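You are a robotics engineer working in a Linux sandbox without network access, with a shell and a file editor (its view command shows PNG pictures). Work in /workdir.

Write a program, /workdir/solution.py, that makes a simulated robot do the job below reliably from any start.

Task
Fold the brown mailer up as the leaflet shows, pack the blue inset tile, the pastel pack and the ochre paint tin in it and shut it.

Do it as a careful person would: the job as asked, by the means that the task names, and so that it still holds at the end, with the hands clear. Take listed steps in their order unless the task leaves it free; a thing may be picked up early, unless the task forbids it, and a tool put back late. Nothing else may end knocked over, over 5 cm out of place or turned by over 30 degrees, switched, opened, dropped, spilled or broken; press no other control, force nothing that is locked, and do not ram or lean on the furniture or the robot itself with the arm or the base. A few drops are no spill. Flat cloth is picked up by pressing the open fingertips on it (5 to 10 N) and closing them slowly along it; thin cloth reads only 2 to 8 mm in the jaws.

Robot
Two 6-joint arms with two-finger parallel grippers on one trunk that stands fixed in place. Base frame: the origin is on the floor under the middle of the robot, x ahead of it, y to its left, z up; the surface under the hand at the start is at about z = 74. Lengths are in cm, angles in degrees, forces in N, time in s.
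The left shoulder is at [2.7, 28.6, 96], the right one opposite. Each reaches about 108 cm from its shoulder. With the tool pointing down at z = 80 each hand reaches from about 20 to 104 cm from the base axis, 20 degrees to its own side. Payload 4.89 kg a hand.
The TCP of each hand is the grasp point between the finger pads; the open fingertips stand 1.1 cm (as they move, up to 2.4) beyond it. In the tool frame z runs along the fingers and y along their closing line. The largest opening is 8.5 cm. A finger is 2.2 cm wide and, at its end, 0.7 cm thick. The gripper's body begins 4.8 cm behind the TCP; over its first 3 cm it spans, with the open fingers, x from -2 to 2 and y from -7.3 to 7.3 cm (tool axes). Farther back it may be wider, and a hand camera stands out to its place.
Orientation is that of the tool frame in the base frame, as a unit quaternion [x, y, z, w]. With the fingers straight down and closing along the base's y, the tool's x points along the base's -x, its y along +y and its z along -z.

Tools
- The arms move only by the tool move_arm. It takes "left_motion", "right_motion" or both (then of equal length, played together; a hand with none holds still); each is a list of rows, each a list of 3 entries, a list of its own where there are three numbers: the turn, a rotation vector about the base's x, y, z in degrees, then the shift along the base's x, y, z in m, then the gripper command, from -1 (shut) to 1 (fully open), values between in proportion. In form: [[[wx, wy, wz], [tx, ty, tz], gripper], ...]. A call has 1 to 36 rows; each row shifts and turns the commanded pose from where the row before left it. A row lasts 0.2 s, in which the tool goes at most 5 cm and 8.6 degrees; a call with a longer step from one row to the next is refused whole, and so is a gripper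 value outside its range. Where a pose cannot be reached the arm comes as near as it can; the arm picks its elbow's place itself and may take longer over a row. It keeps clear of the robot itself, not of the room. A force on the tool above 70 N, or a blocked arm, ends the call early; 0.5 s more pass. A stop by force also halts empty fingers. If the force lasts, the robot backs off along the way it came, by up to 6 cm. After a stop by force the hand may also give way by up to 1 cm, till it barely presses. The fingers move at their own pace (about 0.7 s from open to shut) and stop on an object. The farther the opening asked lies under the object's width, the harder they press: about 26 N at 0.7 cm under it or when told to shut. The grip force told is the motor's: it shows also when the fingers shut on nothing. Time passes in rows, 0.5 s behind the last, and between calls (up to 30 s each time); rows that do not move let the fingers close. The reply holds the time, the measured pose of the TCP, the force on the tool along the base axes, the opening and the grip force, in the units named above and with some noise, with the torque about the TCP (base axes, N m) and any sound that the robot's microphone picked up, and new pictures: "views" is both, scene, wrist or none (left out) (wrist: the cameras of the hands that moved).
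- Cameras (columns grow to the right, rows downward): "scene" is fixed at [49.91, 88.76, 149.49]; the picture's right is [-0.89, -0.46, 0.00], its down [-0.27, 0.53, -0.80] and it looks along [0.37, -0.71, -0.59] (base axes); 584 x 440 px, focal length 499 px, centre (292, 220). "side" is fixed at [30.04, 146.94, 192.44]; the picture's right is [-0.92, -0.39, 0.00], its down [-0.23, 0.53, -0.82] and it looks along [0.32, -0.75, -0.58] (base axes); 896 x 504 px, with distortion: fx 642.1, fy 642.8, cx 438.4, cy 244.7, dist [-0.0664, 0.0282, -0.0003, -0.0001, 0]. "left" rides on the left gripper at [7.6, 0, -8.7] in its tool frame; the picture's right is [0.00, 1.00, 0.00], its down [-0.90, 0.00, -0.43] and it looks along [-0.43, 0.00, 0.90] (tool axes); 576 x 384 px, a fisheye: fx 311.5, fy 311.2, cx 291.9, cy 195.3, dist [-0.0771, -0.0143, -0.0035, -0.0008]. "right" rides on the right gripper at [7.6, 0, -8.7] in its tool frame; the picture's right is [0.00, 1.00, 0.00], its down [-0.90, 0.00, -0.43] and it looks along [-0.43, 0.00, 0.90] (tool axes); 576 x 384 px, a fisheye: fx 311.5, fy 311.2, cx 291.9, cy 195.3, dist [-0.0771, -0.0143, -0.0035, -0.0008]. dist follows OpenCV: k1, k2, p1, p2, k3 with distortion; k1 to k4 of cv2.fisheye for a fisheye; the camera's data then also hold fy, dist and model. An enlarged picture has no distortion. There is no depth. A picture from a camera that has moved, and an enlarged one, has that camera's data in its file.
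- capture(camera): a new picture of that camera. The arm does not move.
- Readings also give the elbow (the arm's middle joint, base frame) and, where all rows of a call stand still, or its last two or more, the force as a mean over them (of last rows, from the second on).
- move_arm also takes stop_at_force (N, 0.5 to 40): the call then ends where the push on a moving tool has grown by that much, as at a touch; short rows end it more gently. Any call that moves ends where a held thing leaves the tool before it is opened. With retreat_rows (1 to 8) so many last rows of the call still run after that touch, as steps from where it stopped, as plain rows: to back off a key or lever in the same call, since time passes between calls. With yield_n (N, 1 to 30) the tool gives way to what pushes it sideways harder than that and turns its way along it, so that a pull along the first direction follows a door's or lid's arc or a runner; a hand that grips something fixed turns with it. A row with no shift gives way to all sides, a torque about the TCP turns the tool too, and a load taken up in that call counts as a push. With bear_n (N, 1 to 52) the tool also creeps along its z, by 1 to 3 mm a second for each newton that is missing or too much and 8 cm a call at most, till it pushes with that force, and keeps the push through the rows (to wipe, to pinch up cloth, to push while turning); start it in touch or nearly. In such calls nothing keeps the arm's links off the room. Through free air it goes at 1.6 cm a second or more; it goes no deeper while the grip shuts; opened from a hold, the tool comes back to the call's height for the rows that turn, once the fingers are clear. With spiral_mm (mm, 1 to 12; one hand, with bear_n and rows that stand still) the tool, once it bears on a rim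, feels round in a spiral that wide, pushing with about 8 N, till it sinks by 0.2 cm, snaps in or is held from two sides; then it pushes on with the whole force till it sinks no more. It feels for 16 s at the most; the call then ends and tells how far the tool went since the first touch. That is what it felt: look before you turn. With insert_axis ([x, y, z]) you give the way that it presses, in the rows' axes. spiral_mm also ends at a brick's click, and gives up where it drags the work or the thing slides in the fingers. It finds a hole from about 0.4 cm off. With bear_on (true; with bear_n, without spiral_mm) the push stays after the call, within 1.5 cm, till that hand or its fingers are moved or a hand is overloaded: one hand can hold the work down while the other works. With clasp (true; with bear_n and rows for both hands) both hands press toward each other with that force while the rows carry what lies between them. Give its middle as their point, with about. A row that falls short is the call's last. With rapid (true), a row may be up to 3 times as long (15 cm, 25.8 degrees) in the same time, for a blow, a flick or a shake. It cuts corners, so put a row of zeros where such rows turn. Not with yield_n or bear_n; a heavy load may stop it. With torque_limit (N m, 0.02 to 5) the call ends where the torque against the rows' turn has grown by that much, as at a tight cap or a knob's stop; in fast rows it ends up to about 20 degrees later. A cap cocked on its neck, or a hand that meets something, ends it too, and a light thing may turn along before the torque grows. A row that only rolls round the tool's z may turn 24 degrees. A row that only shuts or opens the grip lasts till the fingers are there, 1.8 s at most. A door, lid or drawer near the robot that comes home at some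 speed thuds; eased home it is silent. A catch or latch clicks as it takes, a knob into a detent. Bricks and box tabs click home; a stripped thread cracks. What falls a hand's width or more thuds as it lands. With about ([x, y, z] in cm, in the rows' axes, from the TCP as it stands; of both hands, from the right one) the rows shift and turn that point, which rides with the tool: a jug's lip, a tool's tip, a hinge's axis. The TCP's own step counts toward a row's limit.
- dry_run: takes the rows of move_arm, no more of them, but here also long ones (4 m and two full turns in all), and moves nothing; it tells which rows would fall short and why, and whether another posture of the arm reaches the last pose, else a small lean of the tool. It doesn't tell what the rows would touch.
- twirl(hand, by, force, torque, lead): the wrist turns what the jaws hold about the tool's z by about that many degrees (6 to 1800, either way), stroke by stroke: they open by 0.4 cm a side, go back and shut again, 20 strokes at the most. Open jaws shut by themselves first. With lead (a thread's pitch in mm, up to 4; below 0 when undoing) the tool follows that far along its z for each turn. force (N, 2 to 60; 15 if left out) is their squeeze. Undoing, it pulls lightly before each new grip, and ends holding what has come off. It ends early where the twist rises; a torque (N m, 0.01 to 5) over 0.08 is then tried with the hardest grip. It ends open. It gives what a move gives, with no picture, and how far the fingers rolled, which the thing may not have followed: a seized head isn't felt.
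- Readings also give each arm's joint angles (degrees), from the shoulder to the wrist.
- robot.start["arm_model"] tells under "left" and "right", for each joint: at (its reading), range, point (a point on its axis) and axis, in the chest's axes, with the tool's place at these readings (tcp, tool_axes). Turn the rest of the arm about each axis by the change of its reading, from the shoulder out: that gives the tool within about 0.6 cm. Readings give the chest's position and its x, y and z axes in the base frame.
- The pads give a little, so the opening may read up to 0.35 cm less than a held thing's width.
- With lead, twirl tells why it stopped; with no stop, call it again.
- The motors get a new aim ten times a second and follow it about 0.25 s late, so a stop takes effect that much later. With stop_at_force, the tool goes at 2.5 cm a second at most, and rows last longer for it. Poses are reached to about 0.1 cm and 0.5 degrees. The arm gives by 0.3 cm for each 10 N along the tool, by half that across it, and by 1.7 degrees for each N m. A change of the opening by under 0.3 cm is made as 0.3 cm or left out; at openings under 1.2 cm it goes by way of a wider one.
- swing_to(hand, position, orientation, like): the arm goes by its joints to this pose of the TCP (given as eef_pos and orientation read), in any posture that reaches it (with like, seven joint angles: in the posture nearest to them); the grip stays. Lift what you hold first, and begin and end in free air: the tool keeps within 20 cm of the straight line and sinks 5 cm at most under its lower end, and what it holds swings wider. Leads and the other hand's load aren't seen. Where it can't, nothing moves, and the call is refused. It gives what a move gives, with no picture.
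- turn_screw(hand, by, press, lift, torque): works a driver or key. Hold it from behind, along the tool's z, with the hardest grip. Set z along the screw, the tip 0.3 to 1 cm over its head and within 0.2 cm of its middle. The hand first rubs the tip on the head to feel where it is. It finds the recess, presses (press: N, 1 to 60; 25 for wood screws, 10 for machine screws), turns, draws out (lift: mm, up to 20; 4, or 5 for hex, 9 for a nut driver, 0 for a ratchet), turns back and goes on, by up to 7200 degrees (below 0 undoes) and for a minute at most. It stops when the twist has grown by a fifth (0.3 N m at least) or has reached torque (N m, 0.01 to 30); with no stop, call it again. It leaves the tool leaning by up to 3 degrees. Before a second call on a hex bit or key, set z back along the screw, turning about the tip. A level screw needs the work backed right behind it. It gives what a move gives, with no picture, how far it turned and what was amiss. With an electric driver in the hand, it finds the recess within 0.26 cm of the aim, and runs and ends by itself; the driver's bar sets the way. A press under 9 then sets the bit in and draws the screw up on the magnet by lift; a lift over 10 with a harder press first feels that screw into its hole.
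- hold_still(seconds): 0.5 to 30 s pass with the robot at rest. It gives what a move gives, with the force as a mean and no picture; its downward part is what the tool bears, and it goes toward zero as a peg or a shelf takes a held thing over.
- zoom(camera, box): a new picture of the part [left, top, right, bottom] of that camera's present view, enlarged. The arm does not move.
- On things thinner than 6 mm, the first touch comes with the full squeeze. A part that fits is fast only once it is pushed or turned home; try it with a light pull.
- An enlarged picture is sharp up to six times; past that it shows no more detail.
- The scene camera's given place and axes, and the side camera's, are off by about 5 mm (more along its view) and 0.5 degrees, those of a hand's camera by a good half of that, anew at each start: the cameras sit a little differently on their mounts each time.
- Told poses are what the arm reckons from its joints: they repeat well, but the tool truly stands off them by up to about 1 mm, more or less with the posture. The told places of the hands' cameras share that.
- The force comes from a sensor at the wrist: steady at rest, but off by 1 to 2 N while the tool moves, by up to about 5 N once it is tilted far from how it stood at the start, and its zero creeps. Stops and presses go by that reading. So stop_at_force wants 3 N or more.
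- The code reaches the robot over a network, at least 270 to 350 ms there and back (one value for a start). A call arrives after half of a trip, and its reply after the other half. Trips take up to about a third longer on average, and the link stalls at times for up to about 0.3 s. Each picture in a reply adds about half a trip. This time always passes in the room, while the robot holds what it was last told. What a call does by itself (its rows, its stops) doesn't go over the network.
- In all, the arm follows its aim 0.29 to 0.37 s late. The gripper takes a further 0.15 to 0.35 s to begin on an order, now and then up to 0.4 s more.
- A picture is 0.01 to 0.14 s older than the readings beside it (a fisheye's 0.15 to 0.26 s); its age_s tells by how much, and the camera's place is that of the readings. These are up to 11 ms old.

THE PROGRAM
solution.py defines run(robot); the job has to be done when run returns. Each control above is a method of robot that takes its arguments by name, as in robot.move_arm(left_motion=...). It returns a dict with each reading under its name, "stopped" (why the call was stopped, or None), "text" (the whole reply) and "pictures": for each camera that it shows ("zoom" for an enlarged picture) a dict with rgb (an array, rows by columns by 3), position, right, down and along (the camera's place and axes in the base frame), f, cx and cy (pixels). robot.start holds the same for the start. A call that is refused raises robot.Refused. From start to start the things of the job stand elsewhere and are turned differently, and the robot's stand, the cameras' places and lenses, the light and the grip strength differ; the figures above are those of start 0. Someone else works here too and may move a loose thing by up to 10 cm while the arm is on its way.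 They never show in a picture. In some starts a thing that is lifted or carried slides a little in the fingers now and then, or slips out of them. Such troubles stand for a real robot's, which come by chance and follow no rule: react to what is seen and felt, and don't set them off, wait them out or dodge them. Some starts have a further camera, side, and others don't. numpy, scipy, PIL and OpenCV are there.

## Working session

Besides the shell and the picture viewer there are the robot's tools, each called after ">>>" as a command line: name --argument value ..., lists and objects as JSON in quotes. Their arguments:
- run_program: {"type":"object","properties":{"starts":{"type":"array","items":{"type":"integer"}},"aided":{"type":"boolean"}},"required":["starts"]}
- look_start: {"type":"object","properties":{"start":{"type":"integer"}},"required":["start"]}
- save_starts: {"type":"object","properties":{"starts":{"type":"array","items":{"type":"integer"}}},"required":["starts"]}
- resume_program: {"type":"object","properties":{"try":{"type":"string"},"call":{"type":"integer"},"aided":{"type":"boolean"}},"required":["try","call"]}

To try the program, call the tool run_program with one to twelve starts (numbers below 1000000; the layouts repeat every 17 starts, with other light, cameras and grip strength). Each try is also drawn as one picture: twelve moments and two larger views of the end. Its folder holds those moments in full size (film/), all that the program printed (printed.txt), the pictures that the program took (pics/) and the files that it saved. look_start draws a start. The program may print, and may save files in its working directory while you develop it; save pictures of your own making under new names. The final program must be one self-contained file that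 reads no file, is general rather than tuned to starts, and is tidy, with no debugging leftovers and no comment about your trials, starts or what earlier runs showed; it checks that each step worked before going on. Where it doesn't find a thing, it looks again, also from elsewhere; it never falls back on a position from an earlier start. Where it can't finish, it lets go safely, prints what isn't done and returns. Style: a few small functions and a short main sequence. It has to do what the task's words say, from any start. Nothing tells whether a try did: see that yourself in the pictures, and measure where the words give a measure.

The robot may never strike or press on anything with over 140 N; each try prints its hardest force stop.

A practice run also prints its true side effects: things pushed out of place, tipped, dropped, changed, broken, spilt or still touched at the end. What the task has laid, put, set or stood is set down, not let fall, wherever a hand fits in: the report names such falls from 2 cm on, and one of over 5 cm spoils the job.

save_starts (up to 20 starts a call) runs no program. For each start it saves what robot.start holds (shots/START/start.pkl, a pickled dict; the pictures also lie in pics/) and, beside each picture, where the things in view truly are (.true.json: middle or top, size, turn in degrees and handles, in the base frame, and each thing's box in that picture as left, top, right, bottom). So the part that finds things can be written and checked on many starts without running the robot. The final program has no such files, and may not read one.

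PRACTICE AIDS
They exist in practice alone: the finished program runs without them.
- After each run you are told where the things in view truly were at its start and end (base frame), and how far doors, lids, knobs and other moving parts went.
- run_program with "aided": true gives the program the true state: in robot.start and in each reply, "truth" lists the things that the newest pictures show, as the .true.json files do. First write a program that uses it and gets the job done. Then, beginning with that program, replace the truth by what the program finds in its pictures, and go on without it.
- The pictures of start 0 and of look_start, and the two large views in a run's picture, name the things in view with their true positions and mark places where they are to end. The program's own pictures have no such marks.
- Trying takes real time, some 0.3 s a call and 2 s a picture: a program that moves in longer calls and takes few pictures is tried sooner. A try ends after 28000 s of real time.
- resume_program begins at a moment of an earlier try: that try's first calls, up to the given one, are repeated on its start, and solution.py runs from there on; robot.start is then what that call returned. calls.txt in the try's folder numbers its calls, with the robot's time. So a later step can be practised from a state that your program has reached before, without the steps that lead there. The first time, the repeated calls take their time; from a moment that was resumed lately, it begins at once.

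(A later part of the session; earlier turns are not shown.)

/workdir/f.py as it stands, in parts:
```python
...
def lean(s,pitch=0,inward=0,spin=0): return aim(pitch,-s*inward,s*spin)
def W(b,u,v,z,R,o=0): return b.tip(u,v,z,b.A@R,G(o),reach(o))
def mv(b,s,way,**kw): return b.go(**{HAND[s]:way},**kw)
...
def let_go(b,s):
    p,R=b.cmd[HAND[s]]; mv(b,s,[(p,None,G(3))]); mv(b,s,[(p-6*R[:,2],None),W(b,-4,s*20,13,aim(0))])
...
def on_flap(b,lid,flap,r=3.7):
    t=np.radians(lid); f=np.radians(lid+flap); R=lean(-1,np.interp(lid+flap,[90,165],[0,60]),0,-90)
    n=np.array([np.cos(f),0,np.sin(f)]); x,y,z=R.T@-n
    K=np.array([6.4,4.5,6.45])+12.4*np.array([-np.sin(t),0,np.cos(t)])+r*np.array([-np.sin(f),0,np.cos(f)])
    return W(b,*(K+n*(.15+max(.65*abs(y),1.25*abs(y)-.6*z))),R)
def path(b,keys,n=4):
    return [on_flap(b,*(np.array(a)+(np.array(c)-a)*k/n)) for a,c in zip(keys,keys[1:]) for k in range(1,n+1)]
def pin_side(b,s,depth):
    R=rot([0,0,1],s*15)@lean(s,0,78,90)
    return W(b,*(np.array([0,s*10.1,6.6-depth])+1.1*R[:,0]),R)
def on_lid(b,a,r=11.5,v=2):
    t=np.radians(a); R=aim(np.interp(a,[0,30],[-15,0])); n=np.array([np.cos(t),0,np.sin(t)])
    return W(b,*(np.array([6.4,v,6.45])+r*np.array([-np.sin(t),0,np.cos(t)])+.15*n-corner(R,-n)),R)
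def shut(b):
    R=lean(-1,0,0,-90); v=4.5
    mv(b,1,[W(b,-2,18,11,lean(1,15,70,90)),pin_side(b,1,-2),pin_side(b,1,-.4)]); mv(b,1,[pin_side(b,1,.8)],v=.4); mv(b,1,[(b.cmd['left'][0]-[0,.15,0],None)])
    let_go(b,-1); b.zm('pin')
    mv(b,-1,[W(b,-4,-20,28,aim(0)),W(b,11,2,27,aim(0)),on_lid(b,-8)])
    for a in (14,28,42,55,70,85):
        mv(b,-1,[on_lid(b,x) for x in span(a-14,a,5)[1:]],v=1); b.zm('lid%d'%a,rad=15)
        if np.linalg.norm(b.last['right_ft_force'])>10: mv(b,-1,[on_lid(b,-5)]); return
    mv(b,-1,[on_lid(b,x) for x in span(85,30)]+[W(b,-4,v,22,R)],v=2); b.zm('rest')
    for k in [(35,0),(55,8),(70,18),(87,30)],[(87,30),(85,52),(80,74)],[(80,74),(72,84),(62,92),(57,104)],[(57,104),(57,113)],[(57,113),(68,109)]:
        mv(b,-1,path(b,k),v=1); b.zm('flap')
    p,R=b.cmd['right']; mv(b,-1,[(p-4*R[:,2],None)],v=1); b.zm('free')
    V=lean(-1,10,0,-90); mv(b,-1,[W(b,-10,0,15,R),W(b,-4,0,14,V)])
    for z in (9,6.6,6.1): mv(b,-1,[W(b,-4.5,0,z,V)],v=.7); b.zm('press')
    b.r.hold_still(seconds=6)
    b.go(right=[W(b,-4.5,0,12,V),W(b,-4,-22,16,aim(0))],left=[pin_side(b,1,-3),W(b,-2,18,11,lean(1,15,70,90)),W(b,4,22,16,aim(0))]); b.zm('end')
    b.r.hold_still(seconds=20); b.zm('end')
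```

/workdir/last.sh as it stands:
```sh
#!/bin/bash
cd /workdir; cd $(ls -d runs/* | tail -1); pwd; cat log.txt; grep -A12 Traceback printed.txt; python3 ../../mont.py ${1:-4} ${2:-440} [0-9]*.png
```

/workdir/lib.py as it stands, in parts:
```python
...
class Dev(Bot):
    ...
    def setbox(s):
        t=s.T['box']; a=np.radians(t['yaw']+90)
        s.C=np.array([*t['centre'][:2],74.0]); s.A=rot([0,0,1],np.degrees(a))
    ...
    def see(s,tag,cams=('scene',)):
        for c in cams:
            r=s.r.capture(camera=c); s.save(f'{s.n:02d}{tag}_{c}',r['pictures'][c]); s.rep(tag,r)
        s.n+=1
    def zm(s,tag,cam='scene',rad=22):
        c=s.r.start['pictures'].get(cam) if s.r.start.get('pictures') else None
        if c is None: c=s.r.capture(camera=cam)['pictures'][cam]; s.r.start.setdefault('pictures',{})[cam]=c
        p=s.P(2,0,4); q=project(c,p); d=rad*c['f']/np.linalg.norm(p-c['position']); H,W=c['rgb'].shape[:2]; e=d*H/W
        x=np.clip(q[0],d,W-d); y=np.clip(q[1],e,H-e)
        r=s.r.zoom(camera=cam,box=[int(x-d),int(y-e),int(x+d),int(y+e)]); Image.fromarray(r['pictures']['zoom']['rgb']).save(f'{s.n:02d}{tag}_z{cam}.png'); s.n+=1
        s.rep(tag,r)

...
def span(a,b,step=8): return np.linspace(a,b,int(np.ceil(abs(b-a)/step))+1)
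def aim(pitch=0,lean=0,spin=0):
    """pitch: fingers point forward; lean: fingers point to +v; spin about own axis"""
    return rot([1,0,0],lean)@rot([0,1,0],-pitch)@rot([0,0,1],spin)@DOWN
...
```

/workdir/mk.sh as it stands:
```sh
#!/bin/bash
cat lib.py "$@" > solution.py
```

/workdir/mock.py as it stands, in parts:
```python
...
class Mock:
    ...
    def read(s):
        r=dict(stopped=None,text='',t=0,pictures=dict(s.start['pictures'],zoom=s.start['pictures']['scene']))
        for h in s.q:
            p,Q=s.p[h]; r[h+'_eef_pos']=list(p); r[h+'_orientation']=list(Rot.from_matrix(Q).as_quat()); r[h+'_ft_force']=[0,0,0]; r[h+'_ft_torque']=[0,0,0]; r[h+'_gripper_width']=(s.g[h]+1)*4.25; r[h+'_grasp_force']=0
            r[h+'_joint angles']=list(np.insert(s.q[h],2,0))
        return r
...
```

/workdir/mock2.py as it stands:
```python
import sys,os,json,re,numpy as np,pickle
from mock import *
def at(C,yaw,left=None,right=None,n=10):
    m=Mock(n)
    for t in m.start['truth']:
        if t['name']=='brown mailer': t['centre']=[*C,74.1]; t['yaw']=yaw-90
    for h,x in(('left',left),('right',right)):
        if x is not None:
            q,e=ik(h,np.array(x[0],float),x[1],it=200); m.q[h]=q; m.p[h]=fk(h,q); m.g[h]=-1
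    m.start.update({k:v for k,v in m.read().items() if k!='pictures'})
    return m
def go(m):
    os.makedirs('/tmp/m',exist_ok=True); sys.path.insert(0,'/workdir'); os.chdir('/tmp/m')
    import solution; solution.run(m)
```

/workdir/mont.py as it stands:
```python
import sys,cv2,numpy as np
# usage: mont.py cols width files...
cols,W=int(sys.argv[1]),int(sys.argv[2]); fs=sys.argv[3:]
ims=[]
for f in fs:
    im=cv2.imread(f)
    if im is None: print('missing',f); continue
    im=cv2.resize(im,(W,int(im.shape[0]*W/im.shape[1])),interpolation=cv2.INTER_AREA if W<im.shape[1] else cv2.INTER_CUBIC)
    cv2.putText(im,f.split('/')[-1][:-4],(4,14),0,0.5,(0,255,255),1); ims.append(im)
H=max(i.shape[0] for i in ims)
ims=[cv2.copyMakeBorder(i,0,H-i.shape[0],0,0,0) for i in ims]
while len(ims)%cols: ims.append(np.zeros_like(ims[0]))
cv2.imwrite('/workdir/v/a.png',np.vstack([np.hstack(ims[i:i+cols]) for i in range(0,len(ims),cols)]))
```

>>> resume_program --try "runs/029_start10" --call 162 --aided true

```text
start 10: the program ran to its end; ended at 522 s after 76 calls; force stops 0; side effects: none; picture: runs/034_start10/film.png
truly, at the start (base frame, cm): brown mailer middle [69.8, -6.6, 74.1], turned -85.0 degrees; blue inset tile middle [67.7, 30.1, 74.8], turned -88.0 degrees; brown mailer inside top [70.2, -6.6, 74.3], turned -85.0 degrees; pastel pack middle [71.6, -40.9, 74.8], turned -16.0 degrees; ochre paint tin middle [91.8, -38.0, 74.8], turned -88.0 degrees; brown mailer left inner wall middle [67.9, 13.7, 74.1], turned to 0.0 degrees (shut 90.0, open 0.0); brown mailer left front ear middle [59.2, 5.3, 74.1], turned to -0.0 degrees (shut 90.0, open 0.0); brown mailer left wall top middle [68.2, 10.3, 74.1], turned to 0.0 degrees (shut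 90.0, open 0.0); brown mailer left outer wall middle [68.5, 6.8, 74.1], turned to 0.0 degrees (shut 90.0, open 0.0); brown mailer right inner wall middle [71.6, -27.0, 74.1], turned to 0.0 degrees (shut 90.0, open 0.0); brown mailer left back ear middle [78.0, 7.0, 74.1], turned to 0.0 degrees (shut 90.0, open 0.0); brown mailer right wall top middle [71.3, -23.6, 74.1], turned to 0.0 degrees (shut 90.0, open 0.0); brown mailer right front ear middle [61.5, -20.3, 74.1], turned to -0.0 degrees (shut 90.0, open 0.0); brown mailer front wall middle [60.3, -7.5, 74.1], turned to 0.0 degrees (shut 90.0, open 0.0); brown mailer right outer wall middle [71.0, -20.1, 74.1], turned to 0.0 degrees (shut 90.0, open 0.0); brown mailer right back ear middle [80.3, -18.6, 74.1], turned to 0.0 degrees (shut 90.0, open 0.0)
truly, at the end (base frame, cm): brown mailer middle [68.0, -4.5, 74.1], turned -86.0 degrees; blue inset tile middle [67.7, 30.1, 74.8], turned -88.0 degrees; brown mailer inside top [68.4, -4.5, 74.3], turned -86.0 degrees; pastel pack middle [71.6, -40.9, 74.8], turned -16.0 degrees; ochre paint tin middle [91.8, -38.0, 74.8], turned -88.0 degrees; brown mailer left lid wing middle [67.0, 4.5, 82.0], turned to 92.7 degrees (shut 90.0, open 0.0); brown mailer right lid wing middle [68.4, -13.7, 82.0], turned to 90.9 degrees (shut 90.0, open 0.0); brown mailer left wall top middle [67.2, 5.5, 80.5], turned to 87.2 degrees (shut 90.0, open 0.0); brown mailer right wall top middle [68.7, -14.5, 80.5], turned to 89.2 degrees (shut 90.0, open 0.0); brown mailer right front ear middle [65.2, -14.8, 77.1], turned to 89.6 degrees (shut 90.0, open 0.0); brown mailer left outer wall middle [67.2, 5.8, 77.3], turned to 89.6 degrees (shut 90.0, open 0.0); brown mailer right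 outer wall middle [68.7, -14.9, 77.3], turned to 89.6 degrees (shut 90.0, open 0.0); brown mailer left inner wall middle [67.2, 5.1, 77.4], turned to 92.2 degrees (shut 90.0, open 0.0); brown mailer right inner wall middle [68.7, -14.1, 77.4], turned to 90.2 degrees (shut 90.0, open 0.0); brown mailer tuck flap middle [61.3, -5.0, 88.3], turned to 11.4 degrees (shut 90.0, open 0.0); brown mailer lid middle [69.1, -4.4, 83.9], turned to 56.1 degrees (shut 90.0, open 0.0)
truly, parts that move: brown mailer left inner wall turns from 90 (shut) to 0 (open) degrees: 0 at the start, 0 to 92.6 on the way, 92.2 at the end; brown mailer left front ear turns from 90 (shut) to 0 (open) degrees: -0 at the start, -0 to 90 on the way, 90 at the end; brown mailer left wall top turns from 90 (shut) to 0 (open) degrees: 0 at the start, 0 to 88.9 on the way, 87.2 at the end; brown mailer left outer wall turns from 90 (shut) to 0 (open) degrees: 0 at the start, 0 to 90.4 on the way, 89.6 at the end; brown mailer right inner wall turns from 90 (shut) to 0 (open) degrees: 0 at the start, 0 to 90.2 on the way, 90.2 at the end; brown mailer left back ear turns from 90 (shut) to 0 (open) degrees: 0 at the start, 0 to 90 on the way, 90 at the end; brown mailer right wall top turns from 90 (shut) to 0 (open) degrees: 0 at the start, 0 to 90.4 on the way, 89.2 at the end; brown mailer right front ear turns from 90 (shut) to 0 (open) degrees: -0 at the start, -0 to 89.6 on the way, 89.6 at the end
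```

```bash
cd /workdir && ./last.sh 6 300
```

```text
/workdir/runs/034_start10
x eBL=90 eBR=90 eFL=90 iL=92 iR=89 oL=90 oR=90 tL=89 tR=90 box[6.6, -0.6, 0.2] 2 t0 | l[6.2 9.4 3.1] F[0.4 -0.5 0.3] w0.97 r[7.0 -10.2 9.1] F[-0.1 -0.4 -0.4]
hold B=89 F=90  | l[-3.7 10.0 3.2] F[0.1 -0.0 -0.1] w0.97 r[-4.0 -20.0 13.0] F[-0.1 -0.2 0.5]
top wR=154 box[0.1, 0.1, 0.3] 0 t1 | l[-3.8 10.0 3.2] F[-0.0 1.8 -0.6] w0.97 r[5.5 -5.6 12.1] F[0.1 0.2 0.4] w2.08
rest wR=91  | l[-3.7 10.0 3.2] F[-0.0 -0.8 -0.8] w0.97 r[4.1 -20.0 12.1] F[0.7 2.7 -0.5] w4.05
hold   | l[-3.7 10.0 3.2] F[-0.1 0.4 -0.6] w0.97 r[-3.7 -9.9 3.3] F[1.0 -1.1 0.6] w0.97
top tL=87 wL=156 box[0.0, 0.0, 0.3] 0 t1 | l[5.4 5.7 12.2] F[0.1 2.7 -1.2] w1.89 r[-3.8 -10.0 3.3] F[-0.8 -3.5 0.4] w0.97
rest B=90 eFR=90 wL=93  | l[3.9 20.1 12.1] F[0.2 -0.9 -1.2] w4.05 r[-3.7 -10.0 3.3] F[0.5 -0.4 0.1] w0.97
pin   | l[-0.1 9.8 7.7] F[-1.8 -1.1 16.4] r[-3.9 -19.9 13.1] F[0.0 0.0 0.2]
lid14 LID=11  | l[-0.1 9.8 7.7] F[1.1 0.3 19.1] r[5.0 2.1 17.6] F[1.7 -0.7 0.4]
lid28 LID=25  | l[-0.2 9.8 7.7] F[1.1 0.2 18.7] r[2.3 2.0 16.8] F[2.2 -0.9 1.2]
lid42 LID=39  | l[-0.2 9.8 7.7] F[1.2 0.3 18.8] r[-0.0 2.1 15.3] F[2.6 0.1 0.5]
lid55 LID=52  | l[-0.2 9.8 7.7] F[0.5 -0.3 18.9] r[-1.7 2.0 13.4] F[1.3 1.0 1.9]
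lid70 LID=68  | l[-0.2 9.8 7.7] F[0.5 -0.0 18.3] r[-3.2 2.0 10.7] F[1.2 0.4 1.7]
lid85 LID=83  | l[-0.2 9.8 7.7] F[0.5 0.2 18.6] r[-3.9 2.1 7.8] F[0.9 -1.0 1.7]
rest LID=46  | l[-0.2 9.8 7.7] F[0.7 0.3 18.8] r[-4.0 4.5 22.1] F[-0.0 -0.2 0.1]
flap LID=88 TF=15  | l[-0.2 9.8 7.7] F[0.8 -0.0 18.6] r[-9.3 4.5 6.1] F[0.0 -1.7 8.7]
flap F=91 TF=35  | l[-0.1 9.8 7.7] F[2.5 0.0 18.0] r[-8.1 4.6 5.7] F[-10.1 -1.5 5.6]
flap LID=76 TF=16  | l[-0.1 9.8 7.7] F[1.9 -0.4 18.7] r[-5.5 4.5 10.0] F[0.0 -1.8 1.4]
flap   | l[-0.1 9.8 7.7] F[2.1 -0.3 18.6] r[-5.0 4.5 9.8] F[0.3 -2.1 1.2]
flap LID=87  | l[-0.1 9.8 7.7] F[1.9 -0.6 19.0] r[-5.8 4.5 7.6] F[1.1 -2.8 1.7]
free LID=77  | l[-0.1 9.8 7.7] F[2.0 -0.3 18.8] r[-9.2 4.5 9.6] F[1.5 -2.0 0.7]
press  box[0.4, 0.1, 0.1] 2 t0 | l[-0.1 9.8 7.7] F[2.1 -0.3 18.8] r[-4.5 0.1 9.2] F[-0.6 -0.3 1.2]
press LID=88 TF=15 box[0.4, 0.1, 0.1] 2 t0 | l[-0.1 9.8 7.7] F[2.2 -0.5 18.0] r[-4.5 0.1 6.9] F[-0.8 -0.3 3.5]
press TF=11 box[0.4, 0.1, 0.1] 2 t0 | l[-0.1 9.8 7.7] F[3.0 -0.6 17.6] r[-4.5 0.1 6.8] F[-4.6 -2.1 13.1]
end LID=56 box[0.4, 0.1, 0.1] 2 t0 | l[3.9 22.0 16.2] F[0.1 -0.3 -0.3] r[-4.0 -22.0 16.2] F[-0.2 0.1 0.0]
end  box[0.4, 0.1, 0.1] 2 t0 | l[3.9 22.0 16.2] F[0.1 -0.3 -0.3] r[-4.0 -22.0 16.2] F[-0.2 0.1 0.0]
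```

View /workdir/v/a.png

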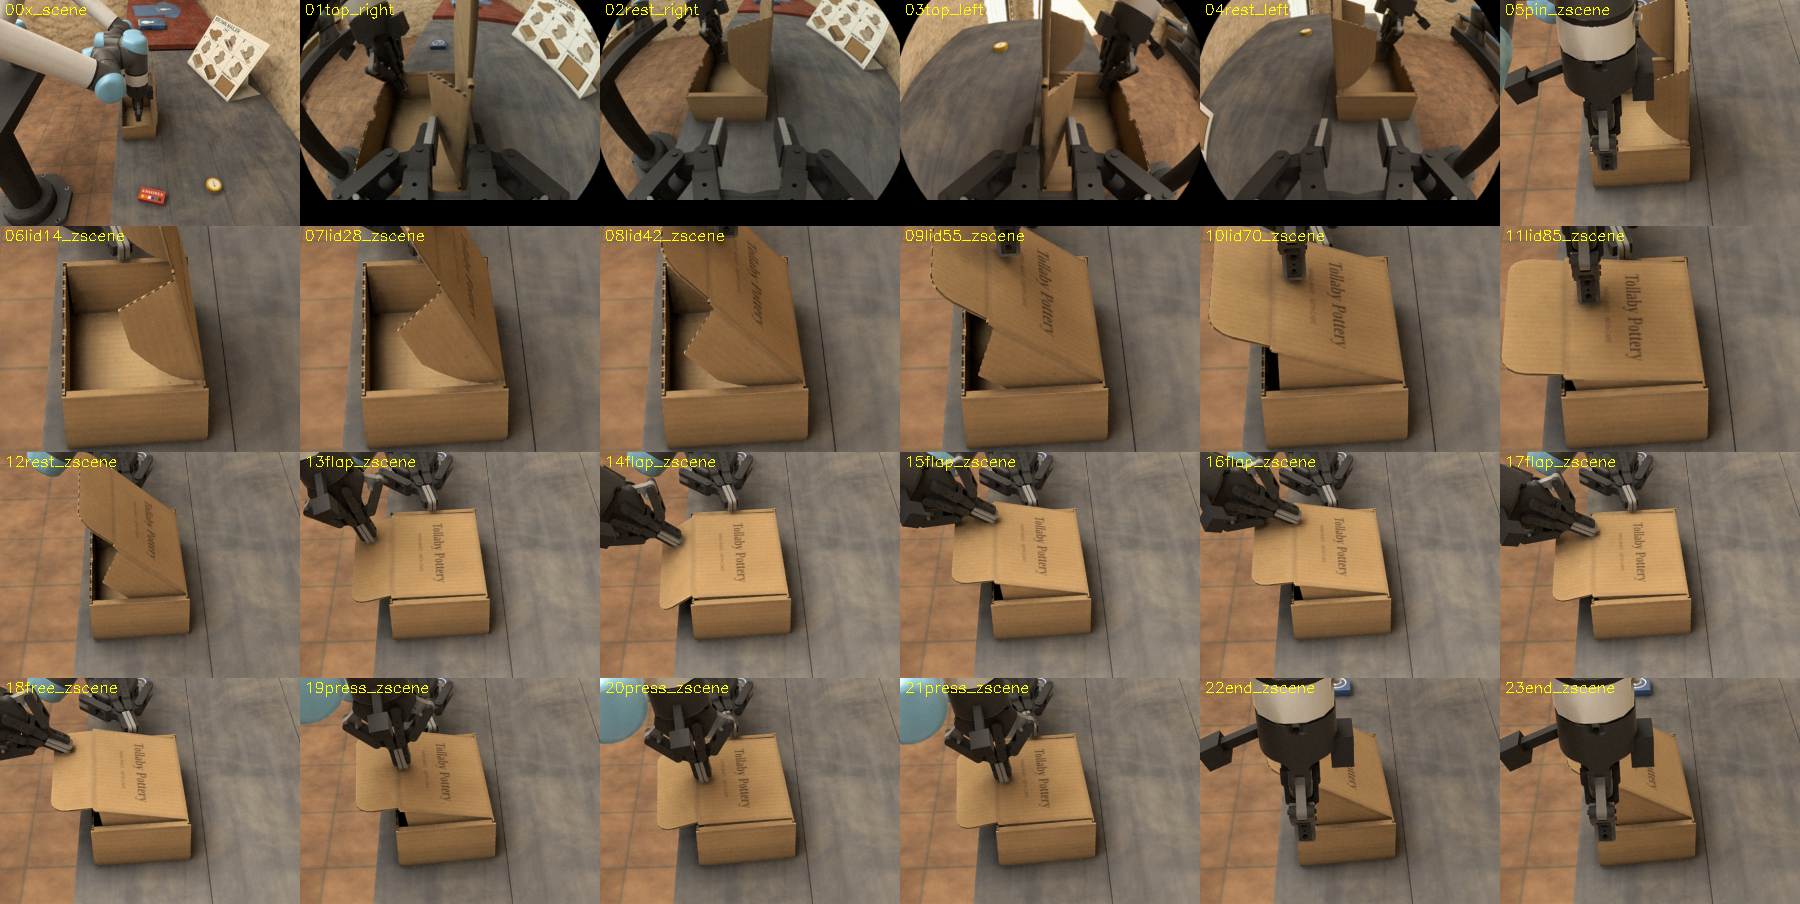

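```bash
cd /workdir
grep -n "" runs/034_start10/calls.txt | sed -n 192,204p | cut -d: -f2| tr '\n' ';'; python3 - <<'E'
s=open('f.py').read()
i=s.index('def shut')
s=s[:i]+'''def pin(b):
    mv(b,1,[W(b,-2,18,11,lean(1,15,70,90)),pin_side(b,1,-2),pin_side(b,1,-.4)]); mv(b,1,[pin_side(b,1,.9)],v=.4); mv(b,1,[(b.cmd['left'][0]-[0,.15,0],None)])
    let_go(b,-1); b.zm('pin')
def crease_flap(b,top=120):
    def at(a,o=0,r=1.6):
        t=np.radians(-np.interp(a,[70,120],[0,20])); f=t+np.radians(a)
        K=np.array([6.4,2,6.45])+12.4*np.array([-np.sin(t),0,np.cos(t)])+r*np.array([-np.sin(f),0,np.cos(f)])
        return W(b,*K,lean(-1,np.degrees(f),0,-90),o)
    mv(b,-1,[W(b,-4,-20,28,aim(0)),at(0,6,9),at(0,6,2.4),at(0,6,2.2)]); mv(b,-1,[(None,None,-1)]); b.zm('flap')
    mv(b,-1,[at(a) for a in span(0,top,5)],v=2); b.r.hold_still(seconds=6); b.zm('held')
    mv(b,-1,[at(a) for a in span(top,70,5)],v=2); mv(b,-1,[at(70,3)]); mv(b,-1,[at(70,3,9)],v=2); b.zm('rest')
def shut(b):
    R=lean(-1,0,0,-90); v=4.5
    mv(b,-1,[W(b,0,0,28,lean(-1,30,0,-45)),W(b,11,2,25,aim(0)),on_lid(b,-12)])
    mv(b,-1,[on_lid(b,x) for x in span(-12,76,5)],v=1.5); b.zm('lid')
    mv(b,-1,[on_lid(b,x) for x in span(76,35)]+[W(b,-4,v,21,R),on_flap(b,42,55)],v=2); b.zm('rest')
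    for k in [(42,55),(48,75),(51,95)],[(51,95),(53,114)],[(53,114),(62,114)],[(62,114),(68,112)]:
        mv(b,-1,path(b,k,5),v=1); b.zm('flap')
    p,R=b.cmd['right']; mv(b,-1,[(p-4*R[:,2],None)],v=1); b.zm('free')
    V=lean(-1,10,0,-90); mv(b,-1,[W(b,-10,0,15,R),W(b,-4,0,14,V)])
    for z in (9,6.7,6.3): mv(b,-1,[W(b,-4.5,0,z,V)],v=.7); b.zm('press')
    b.r.hold_still(seconds=6)
    b.go(right=[W(b,-4.5,0,12,V),W(b,-4,-30,22,aim(0))],left=[pin_side(b,1,-3),W(b,-2,18,11,lean(1,15,70,90)),W(b,4,22,16,aim(0))]); b.zm('end')
    b.r.hold_still(seconds=20); b.zm('end')
'''
open('f.py','w').write(s)
E
cat > t.py <<'E'
def run(robot):
    b=Dev(robot); b.see('x',['scene']); b.setbox(); pin(b); crease_flap(b); shut(b)
E
./mk.sh f.py t.py; python3 -c "
from mock2 import *; go(at((67.6,-4.4),1,([63.3,15.5,89.5],aim(0)),([63.3,-14.5,79.6],aim(15))))"
```

```text
192 418.9 s move_arm;193 423.6 s move_arm;194 425.4 s move_arm;195 426.5 s move_arm;196 428.1 s move_arm;197 431.0 s move_arm;198 431.3 s capture;199 431.7 s zoom;200 435.9 s move_arm;201 438.3 s move_arm;202 438.6 s zoom;203 441.1 s move_arm;204 441.4 s zoom;call 8 line [336, 320, 170, 41] {'right table': (-1.0, (24, 'fore'))}
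call 9 line [336, 321, 170, 41] {'right table': (-1.0, (0, 'fore'))}
call 12 line [336, 324, 170, 41] {'right elbow': (17.0, 16)}
call 13 line [336, 325, 170, 41] {'right elbow': (17.0, 0)}
```

```bash
cd /workdir && python3 - <<'E'
s=open('f.py').read()
s=s.replace("def crease_flap(b,top=120)","def crease_flap(b,top=116)").replace("-np.interp(a,[70,120],[0,20])","-np.interp(a,[68,116],[0,28])")
s=s.replace("span(top,70,5)","span(top,68,5)").replace("at(70,3)","at(68,3)").replace("at(70,3,9)","at(68,3,9)")
s=s.replace("R=aim(np.interp(a,[0,30],[-15,0]))","R=aim(-4)").replace("W(b,11,2,25,aim(0)),on_lid(b,-12)","W(b,10.5,2,23,aim(0)),on_lid(b,-14)").replace("span(-12,76,5)","span(-14,76,5)")
open('f.py','w').write(s)
E
cat > t.py <<'E'
def run(robot):
    b=Dev(robot); b.see('x',['scene']); b.setbox(); pin(b); crease_flap(b); shut(b)
E
./mk.sh f.py t.py; python3 -c "
from mock2 import *; go(at((67.6,-4.4),1,([63.3,15.5,89.5],aim(0)),([63.3,-14.5,79.6],aim(15))))"
```

```text
(no output)
```

```bash
cd /workdir && cat lib.py && cat t.py && cat mk.sh last.sh
```

```text
import json, pickle
import numpy as np, cv2
from scipy.spatial.transform import Rotation as Rot
from PIL import Image

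def unit(v):
    v=np.asarray(v,float); return v/np.linalg.norm(v)
def frame(z,y):
    z=unit(z); y=np.asarray(y,float); y=unit(y-z*(y@z))
    return np.column_stack([np.cross(y,z),y,z])
DOWN=frame([0,0,-1],[0,1,0])
def rot(axis,deg): return Rot.from_rotvec(unit(axis)*np.radians(deg)).as_matrix()

class Bot:
    def __init__(s,robot):
        s.r=robot; s.last=robot.start; s.grip={h:2*min(1,robot.start[h+'_gripper_width']/8.5)-1 for h in('left','right')}
        s.n=0; s.cmd={h:s.pose(h) for h in s.grip}
    def pose(s,h):
        return np.array(s.last[h+'_eef_pos']),Rot.from_quat(s.last[h+'_orientation']).as_matrix()
    def rows(s,h,way,v=4.0,w=8.0):
        p,R=s.cmd[h]; g=s.grip[h]; out=[]
        for wp in way:
            q,Q=wp[0],wp[1]
            q=p if q is None else np.asarray(q,float); Q=R if Q is None else Q
            if len(wp)>2 and wp[2] is not None: g=wp[2]
            rv=Rot.from_matrix(Q@R.T).as_rotvec(degrees=True)
            n=max(1,int(np.ceil(max(np.linalg.norm(q-p)/v,np.linalg.norm(rv)/w))))
            out+=[(p+(q-p)*k/n,Rot.from_rotvec(rv*k/n,degrees=True).as_matrix()@R,g) for k in range(1,n+1)]
            p,R=q,Q
        return out
    def go(s,left=None,right=None,v=4.0,w=8.0,**kw):
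        M={h:s.rows(h,x,v,w) for h,x in(('left',left),('right',right)) if x}
        n=max(map(len,M.values()))
        for m in M.values(): m+=[m[-1]]*(n-len(m))
        for i in range(0,n,36):
            A={}
            for h,m in M.items():
                A[h+'_motion']=[]
                for q,Q,g in m[i:i+36]:
                    p,R=s.cmd[h]; A[h+'_motion'].append([Rot.from_matrix(Q@R.T).as_rotvec(degrees=True).tolist(),((q-p)/100).tolist(),g]); s.cmd[h]=(q,Q); s.grip[h]=g
            s.last=s.r.move_arm(**A,**kw)
            why=s.last['stopped']
            for l in s.last['text'].split('\n'):
                if not any(l.startswith(k) for k in('t:','stops so far','left_','right_','chest','left joints','right joints')) and l.strip(): log('      !',l[:200])
            if why and 'passed its limit' in why: raise RuntimeError(why)
            if why or 'out of reach' in s.last['text']:
                for h in s.cmd:
                    if h not in M and why: M[h]=[(*s.cmd[h],s.grip[h])]*n
                for h in M: s.cmd[h]=s.pose(h)
                if why and 'left the tool' in why:
                    k=i+int(why.split('row')[1].split()[0].strip(':,'))
                    log('   (resume)')
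                    return s.go(**{h:m[min(k,n-1):] for h,m in M.items()},v=max(v,4),w=8.5,**kw)
                break
        return s.last
    def save(s,name,pic):
        Image.fromarray(pic['rgb']).save(name+'.png'); pickle.dump(pic,open(name+'.pkl','wb'))
    def cap(s,cam,name):
        p=s.r.capture(camera=cam)['pictures'][cam]; s.save(name,p); return p
    def zoom(s,cam,box,name):
        p=s.r.zoom(camera=cam,box=box)['pictures']['zoom']; s.save(name,p); return p

def project(c,P):
    d=np.asarray(P,float)-c['position']
    x,y,z=d@c['right'],d@c['down'],d@c['along']
    if c.get('model')=='fisheye':
        r=np.hypot(x,y)+1e-9; t=np.arctan2(r,z); k=c['dist']
        s=t*(1+k[0]*t**2+k[1]*t**4+k[2]*t**6+k[3]*t**8)/r; x,y=x*s,y*s
    else:
        x,y=x/z,y/z
        if c.get('model')=='radial':
            k=c['dist']; r2=x*x+y*y; s=1+k[0]*r2+k[1]*r2**2+k[4]*r2**3
            x,y=x*s+2*k[2]*x*y+k[3]*(r2+2*x*x),y*s+k[2]*(r2+2*y*y)+2*k[3]*x*y
    return np.stack([c['f']*x+c['cx'],c.get('fy',c['f'])*y+c['cy']],-1)

def log(*a):
    with open('log.txt','a') as f: print(*a,file=f)
def f1(x,n=1): return np.round(np.asarray(x,float),n).tolist()
SHORT={'front wall':'F','back wall':'B','lid':'LID','left front ear':'eFL','right front ear':'eFR','left back ear':'eBL','right back ear':'eBR','left outer wall':'oL','right outer wall':'oR','left wall top':'tL','right wall top':'tR','left inner wall':'iL','right inner wall':'iR','tuck flap':'TF','left lid wing':'wL','right lid wing':'wR'}
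class Dev(Bot):
    def __init__(s,robot):
        super().__init__(robot); s.T={}; s.shown={}; s.take(robot.start); s.C=np.array([61,-4,74.]); s.A=np.eye(3)
        for h in('left','right'):
            if robot.start[h+'_gripper_width']<0.5: s.grip[h]=-1
    def take(s,r):
        new=[]
        for t in r.get('truth') or []:
            n=t['name'].replace('brown mailer','').strip() or 'box'; n=SHORT.get(n,n); s.T[n]=t; new.append(n)
        return new
    def setbox(s):
        t=s.T['box']; a=np.radians(t['yaw']+90)
        s.C=np.array([*t['centre'][:2],74.0]); s.A=rot([0,0,1],np.degrees(a))
    def P(s,u,v,z): return s.C+s.A@np.array([u,v,z],float)
    def F(s,z,y): return s.A@frame(z,y)
    def tip(s,u,v,z,R,g=None,L=2.4):
        return (s.P(u,v,z)-R[:,2]*L,R,g)
    def loc(s,h,L=2.4):
        p,R=s.pose(h); L=reach(max(0,s.last[h+'_gripper_width'])); return s.A.T@(p+R[:,2]*L-s.C)
    def rep(s,tag,r=None,hands='lr'):
        r=r or s.last; new=s.take(r)
        t=s.T['box']; bx=''
        if 'box' in new:
            d=s.A.T@(np.array(t['centre'])-s.C); da=t['yaw']+90-np.degrees(np.arctan2(s.A[1,0],s.A[0,0]))
            if np.abs(d-[0,0,.1]).max()>0.15 or abs(da)>0.7 or t['tilt']: bx=f"box{f1(d)} {da:.0f} t{t['tilt']}"
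        ch=[n for n in sorted(new) if abs(s.T[n].get('now',0)-s.shown.get(n,0))>1.4]
        for n in ch: s.shown[n]=s.T[n]['now']
        log(tag,' '.join(f"{n}={s.T[n]['now']:.0f}" for n in ch),bx,'|',
            *[f"{h[0]}{f1(s.loc(h),1)} F{f1(s.A.T@np.array(s.last[h+'_ft_force']))}".replace(', ',' ')+(f" w{s.last[h+'_gripper_width']}" if s.last[h+'_gripper_width']>0 else '') for h in('left','right') if h[0] in hands])
    def see(s,tag,cams=('scene',)):
        for c in cams:
            r=s.r.capture(camera=c); s.save(f'{s.n:02d}{tag}_{c}',r['pictures'][c]); s.rep(tag,r)
        s.n+=1
    def zm(s,tag,cam='scene',rad=22):
        c=s.r.start['pictures'].get(cam) if s.r.start.get('pictures') else None
        if c is None: c=s.r.capture(camera=cam)['pictures'][cam]; s.r.start.setdefault('pictures',{})[cam]=c
        p=s.P(2,0,4); q=project(c,p); d=rad*c['f']/np.linalg.norm(p-c['position']); H,W=c['rgb'].shape[:2]; e=d*H/W
        x=np.clip(q[0],d,W-d); y=np.clip(q[1],e,H-e)
        r=s.r.zoom(camera=cam,box=[int(x-d),int(y-e),int(x+d),int(y+e)]); Image.fromarray(r['pictures']['zoom']['rgb']).save(f'{s.n:02d}{tag}_z{cam}.png'); s.n+=1
        s.rep(tag,r)

def corner(R,n):
    n=R.T@n
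    return R@np.array([1.1*np.clip(n[0]/0.03,-1,1),0.65*np.clip(n[1]/0.03,-1,1),0])
def arc(b,hinge,e0,n0,r,angles,R,g=-1):
    """waypoints pushing a panel about its hinge; all in box frame; R may be function of angle"""
    out=[]
    for a in angles:
        t=np.radians(a); e=np.cos(t)*np.array(e0)+np.sin(t)*np.array(n0); n=np.cos(t)*np.array(n0)-np.sin(t)*np.array(e0)
        Q=R(a) if callable(R) else R; rr=r(a) if callable(r) else r
        p=np.array(hinge)+rr*e-0.15*n-corner(Q,n)
        out.append(b.tip(*p,b.A@Q,g))
    return out
def span(a,b,step=8): return np.linspace(a,b,int(np.ceil(abs(b-a)/step))+1)
def aim(pitch=0,lean=0,spin=0):
    """pitch: fingers point forward; lean: fingers point to +v; spin about own axis"""
    return rot([1,0,0],lean)@rot([0,1,0],-pitch)@rot([0,0,1],spin)@DOWN
def edge_arc(b,hinge,e0,n0,L,angles,R,up):
    """carry the free edge (radius L) on the finger's face, `up` cm from its tip"""
    out=[]
    for a in angles:
        t=np.radians(a); e=np.cos(t)*np.array(e0)+np.sin(t)*np.array(n0); n=np.cos(t)*np.array(n0)-np.sin(t)*np.array(e0)
        p=np.array(hinge)+L*e-0.15*n+R[:,2]*(up(a) if callable(up) else up)-corner(R,np.array(n0)-np.array(e0)*1.0)
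        out.append(b.tip(*p,b.A@R,-1))
    return out
def reach(o): return -3.27+np.sqrt(5.7**2-(o/2-0.6)**2)
def G(o): return o/4.25-1
def around(b,hinge,e0,n0,r,angles,R,off=1.35):
    """finger parallel to the hinge, its side pushes the panel"""
    out=[]
    for a in angles:
        t=np.radians(a); e=np.cos(t)*np.array(e0)+np.sin(t)*np.array(n0); n=np.cos(t)*np.array(n0)-np.sin(t)*np.array(e0)
        out.append(b.tip(*(np.array(hinge)+r*e-off*n),b.A@R,-1))
    return out
def side_wp(b,s,u,w,z,o,lean=0,pitch=0):
    """inner finger's pad tip at w inward of the side hinge; s=+1 left, -1 right"""
    R=aim(pitch,-s*lean); m=R[:,1]*-s
    p=np.array([u,s*(10.3-w),z])-m*o/2
    return b.tip(*p,b.A@R,G(o),reach(o))
def lift_side(b,s,o):
    out=[]
    for a in span(-10,70,8):
        l=35*min(1,1-a/70); t=np.radians(a); lr=np.radians(l)
        K=np.array([-13.2*np.cos(t)-.15*np.sin(t),.15+13.2*np.sin(t)-.15*np.cos(t)])
        K=K+2*np.array([np.sin(lr),-np.cos(lr)])-1.25*np.array([np.cos(lr),np.sin(lr)])
        out.append(side_wp(b,s,-4.4*np.clip((70-a)/40,0,1),*K,o,l))
    return out
def run(robot):
    b=Dev(robot); b.see('x',['scene']); b.setbox(); pin(b); crease_flap(b); shut(b)
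#!/bin/bash
cat lib.py "$@" > solution.py
#!/bin/bash
cd /workdir; cd $(ls -d runs/* | tail -1); pwd; cat log.txt; grep -A12 Traceback printed.txt; python3 ../../mont.py ${1:-4} ${2:-440} [0-9]*.png
```

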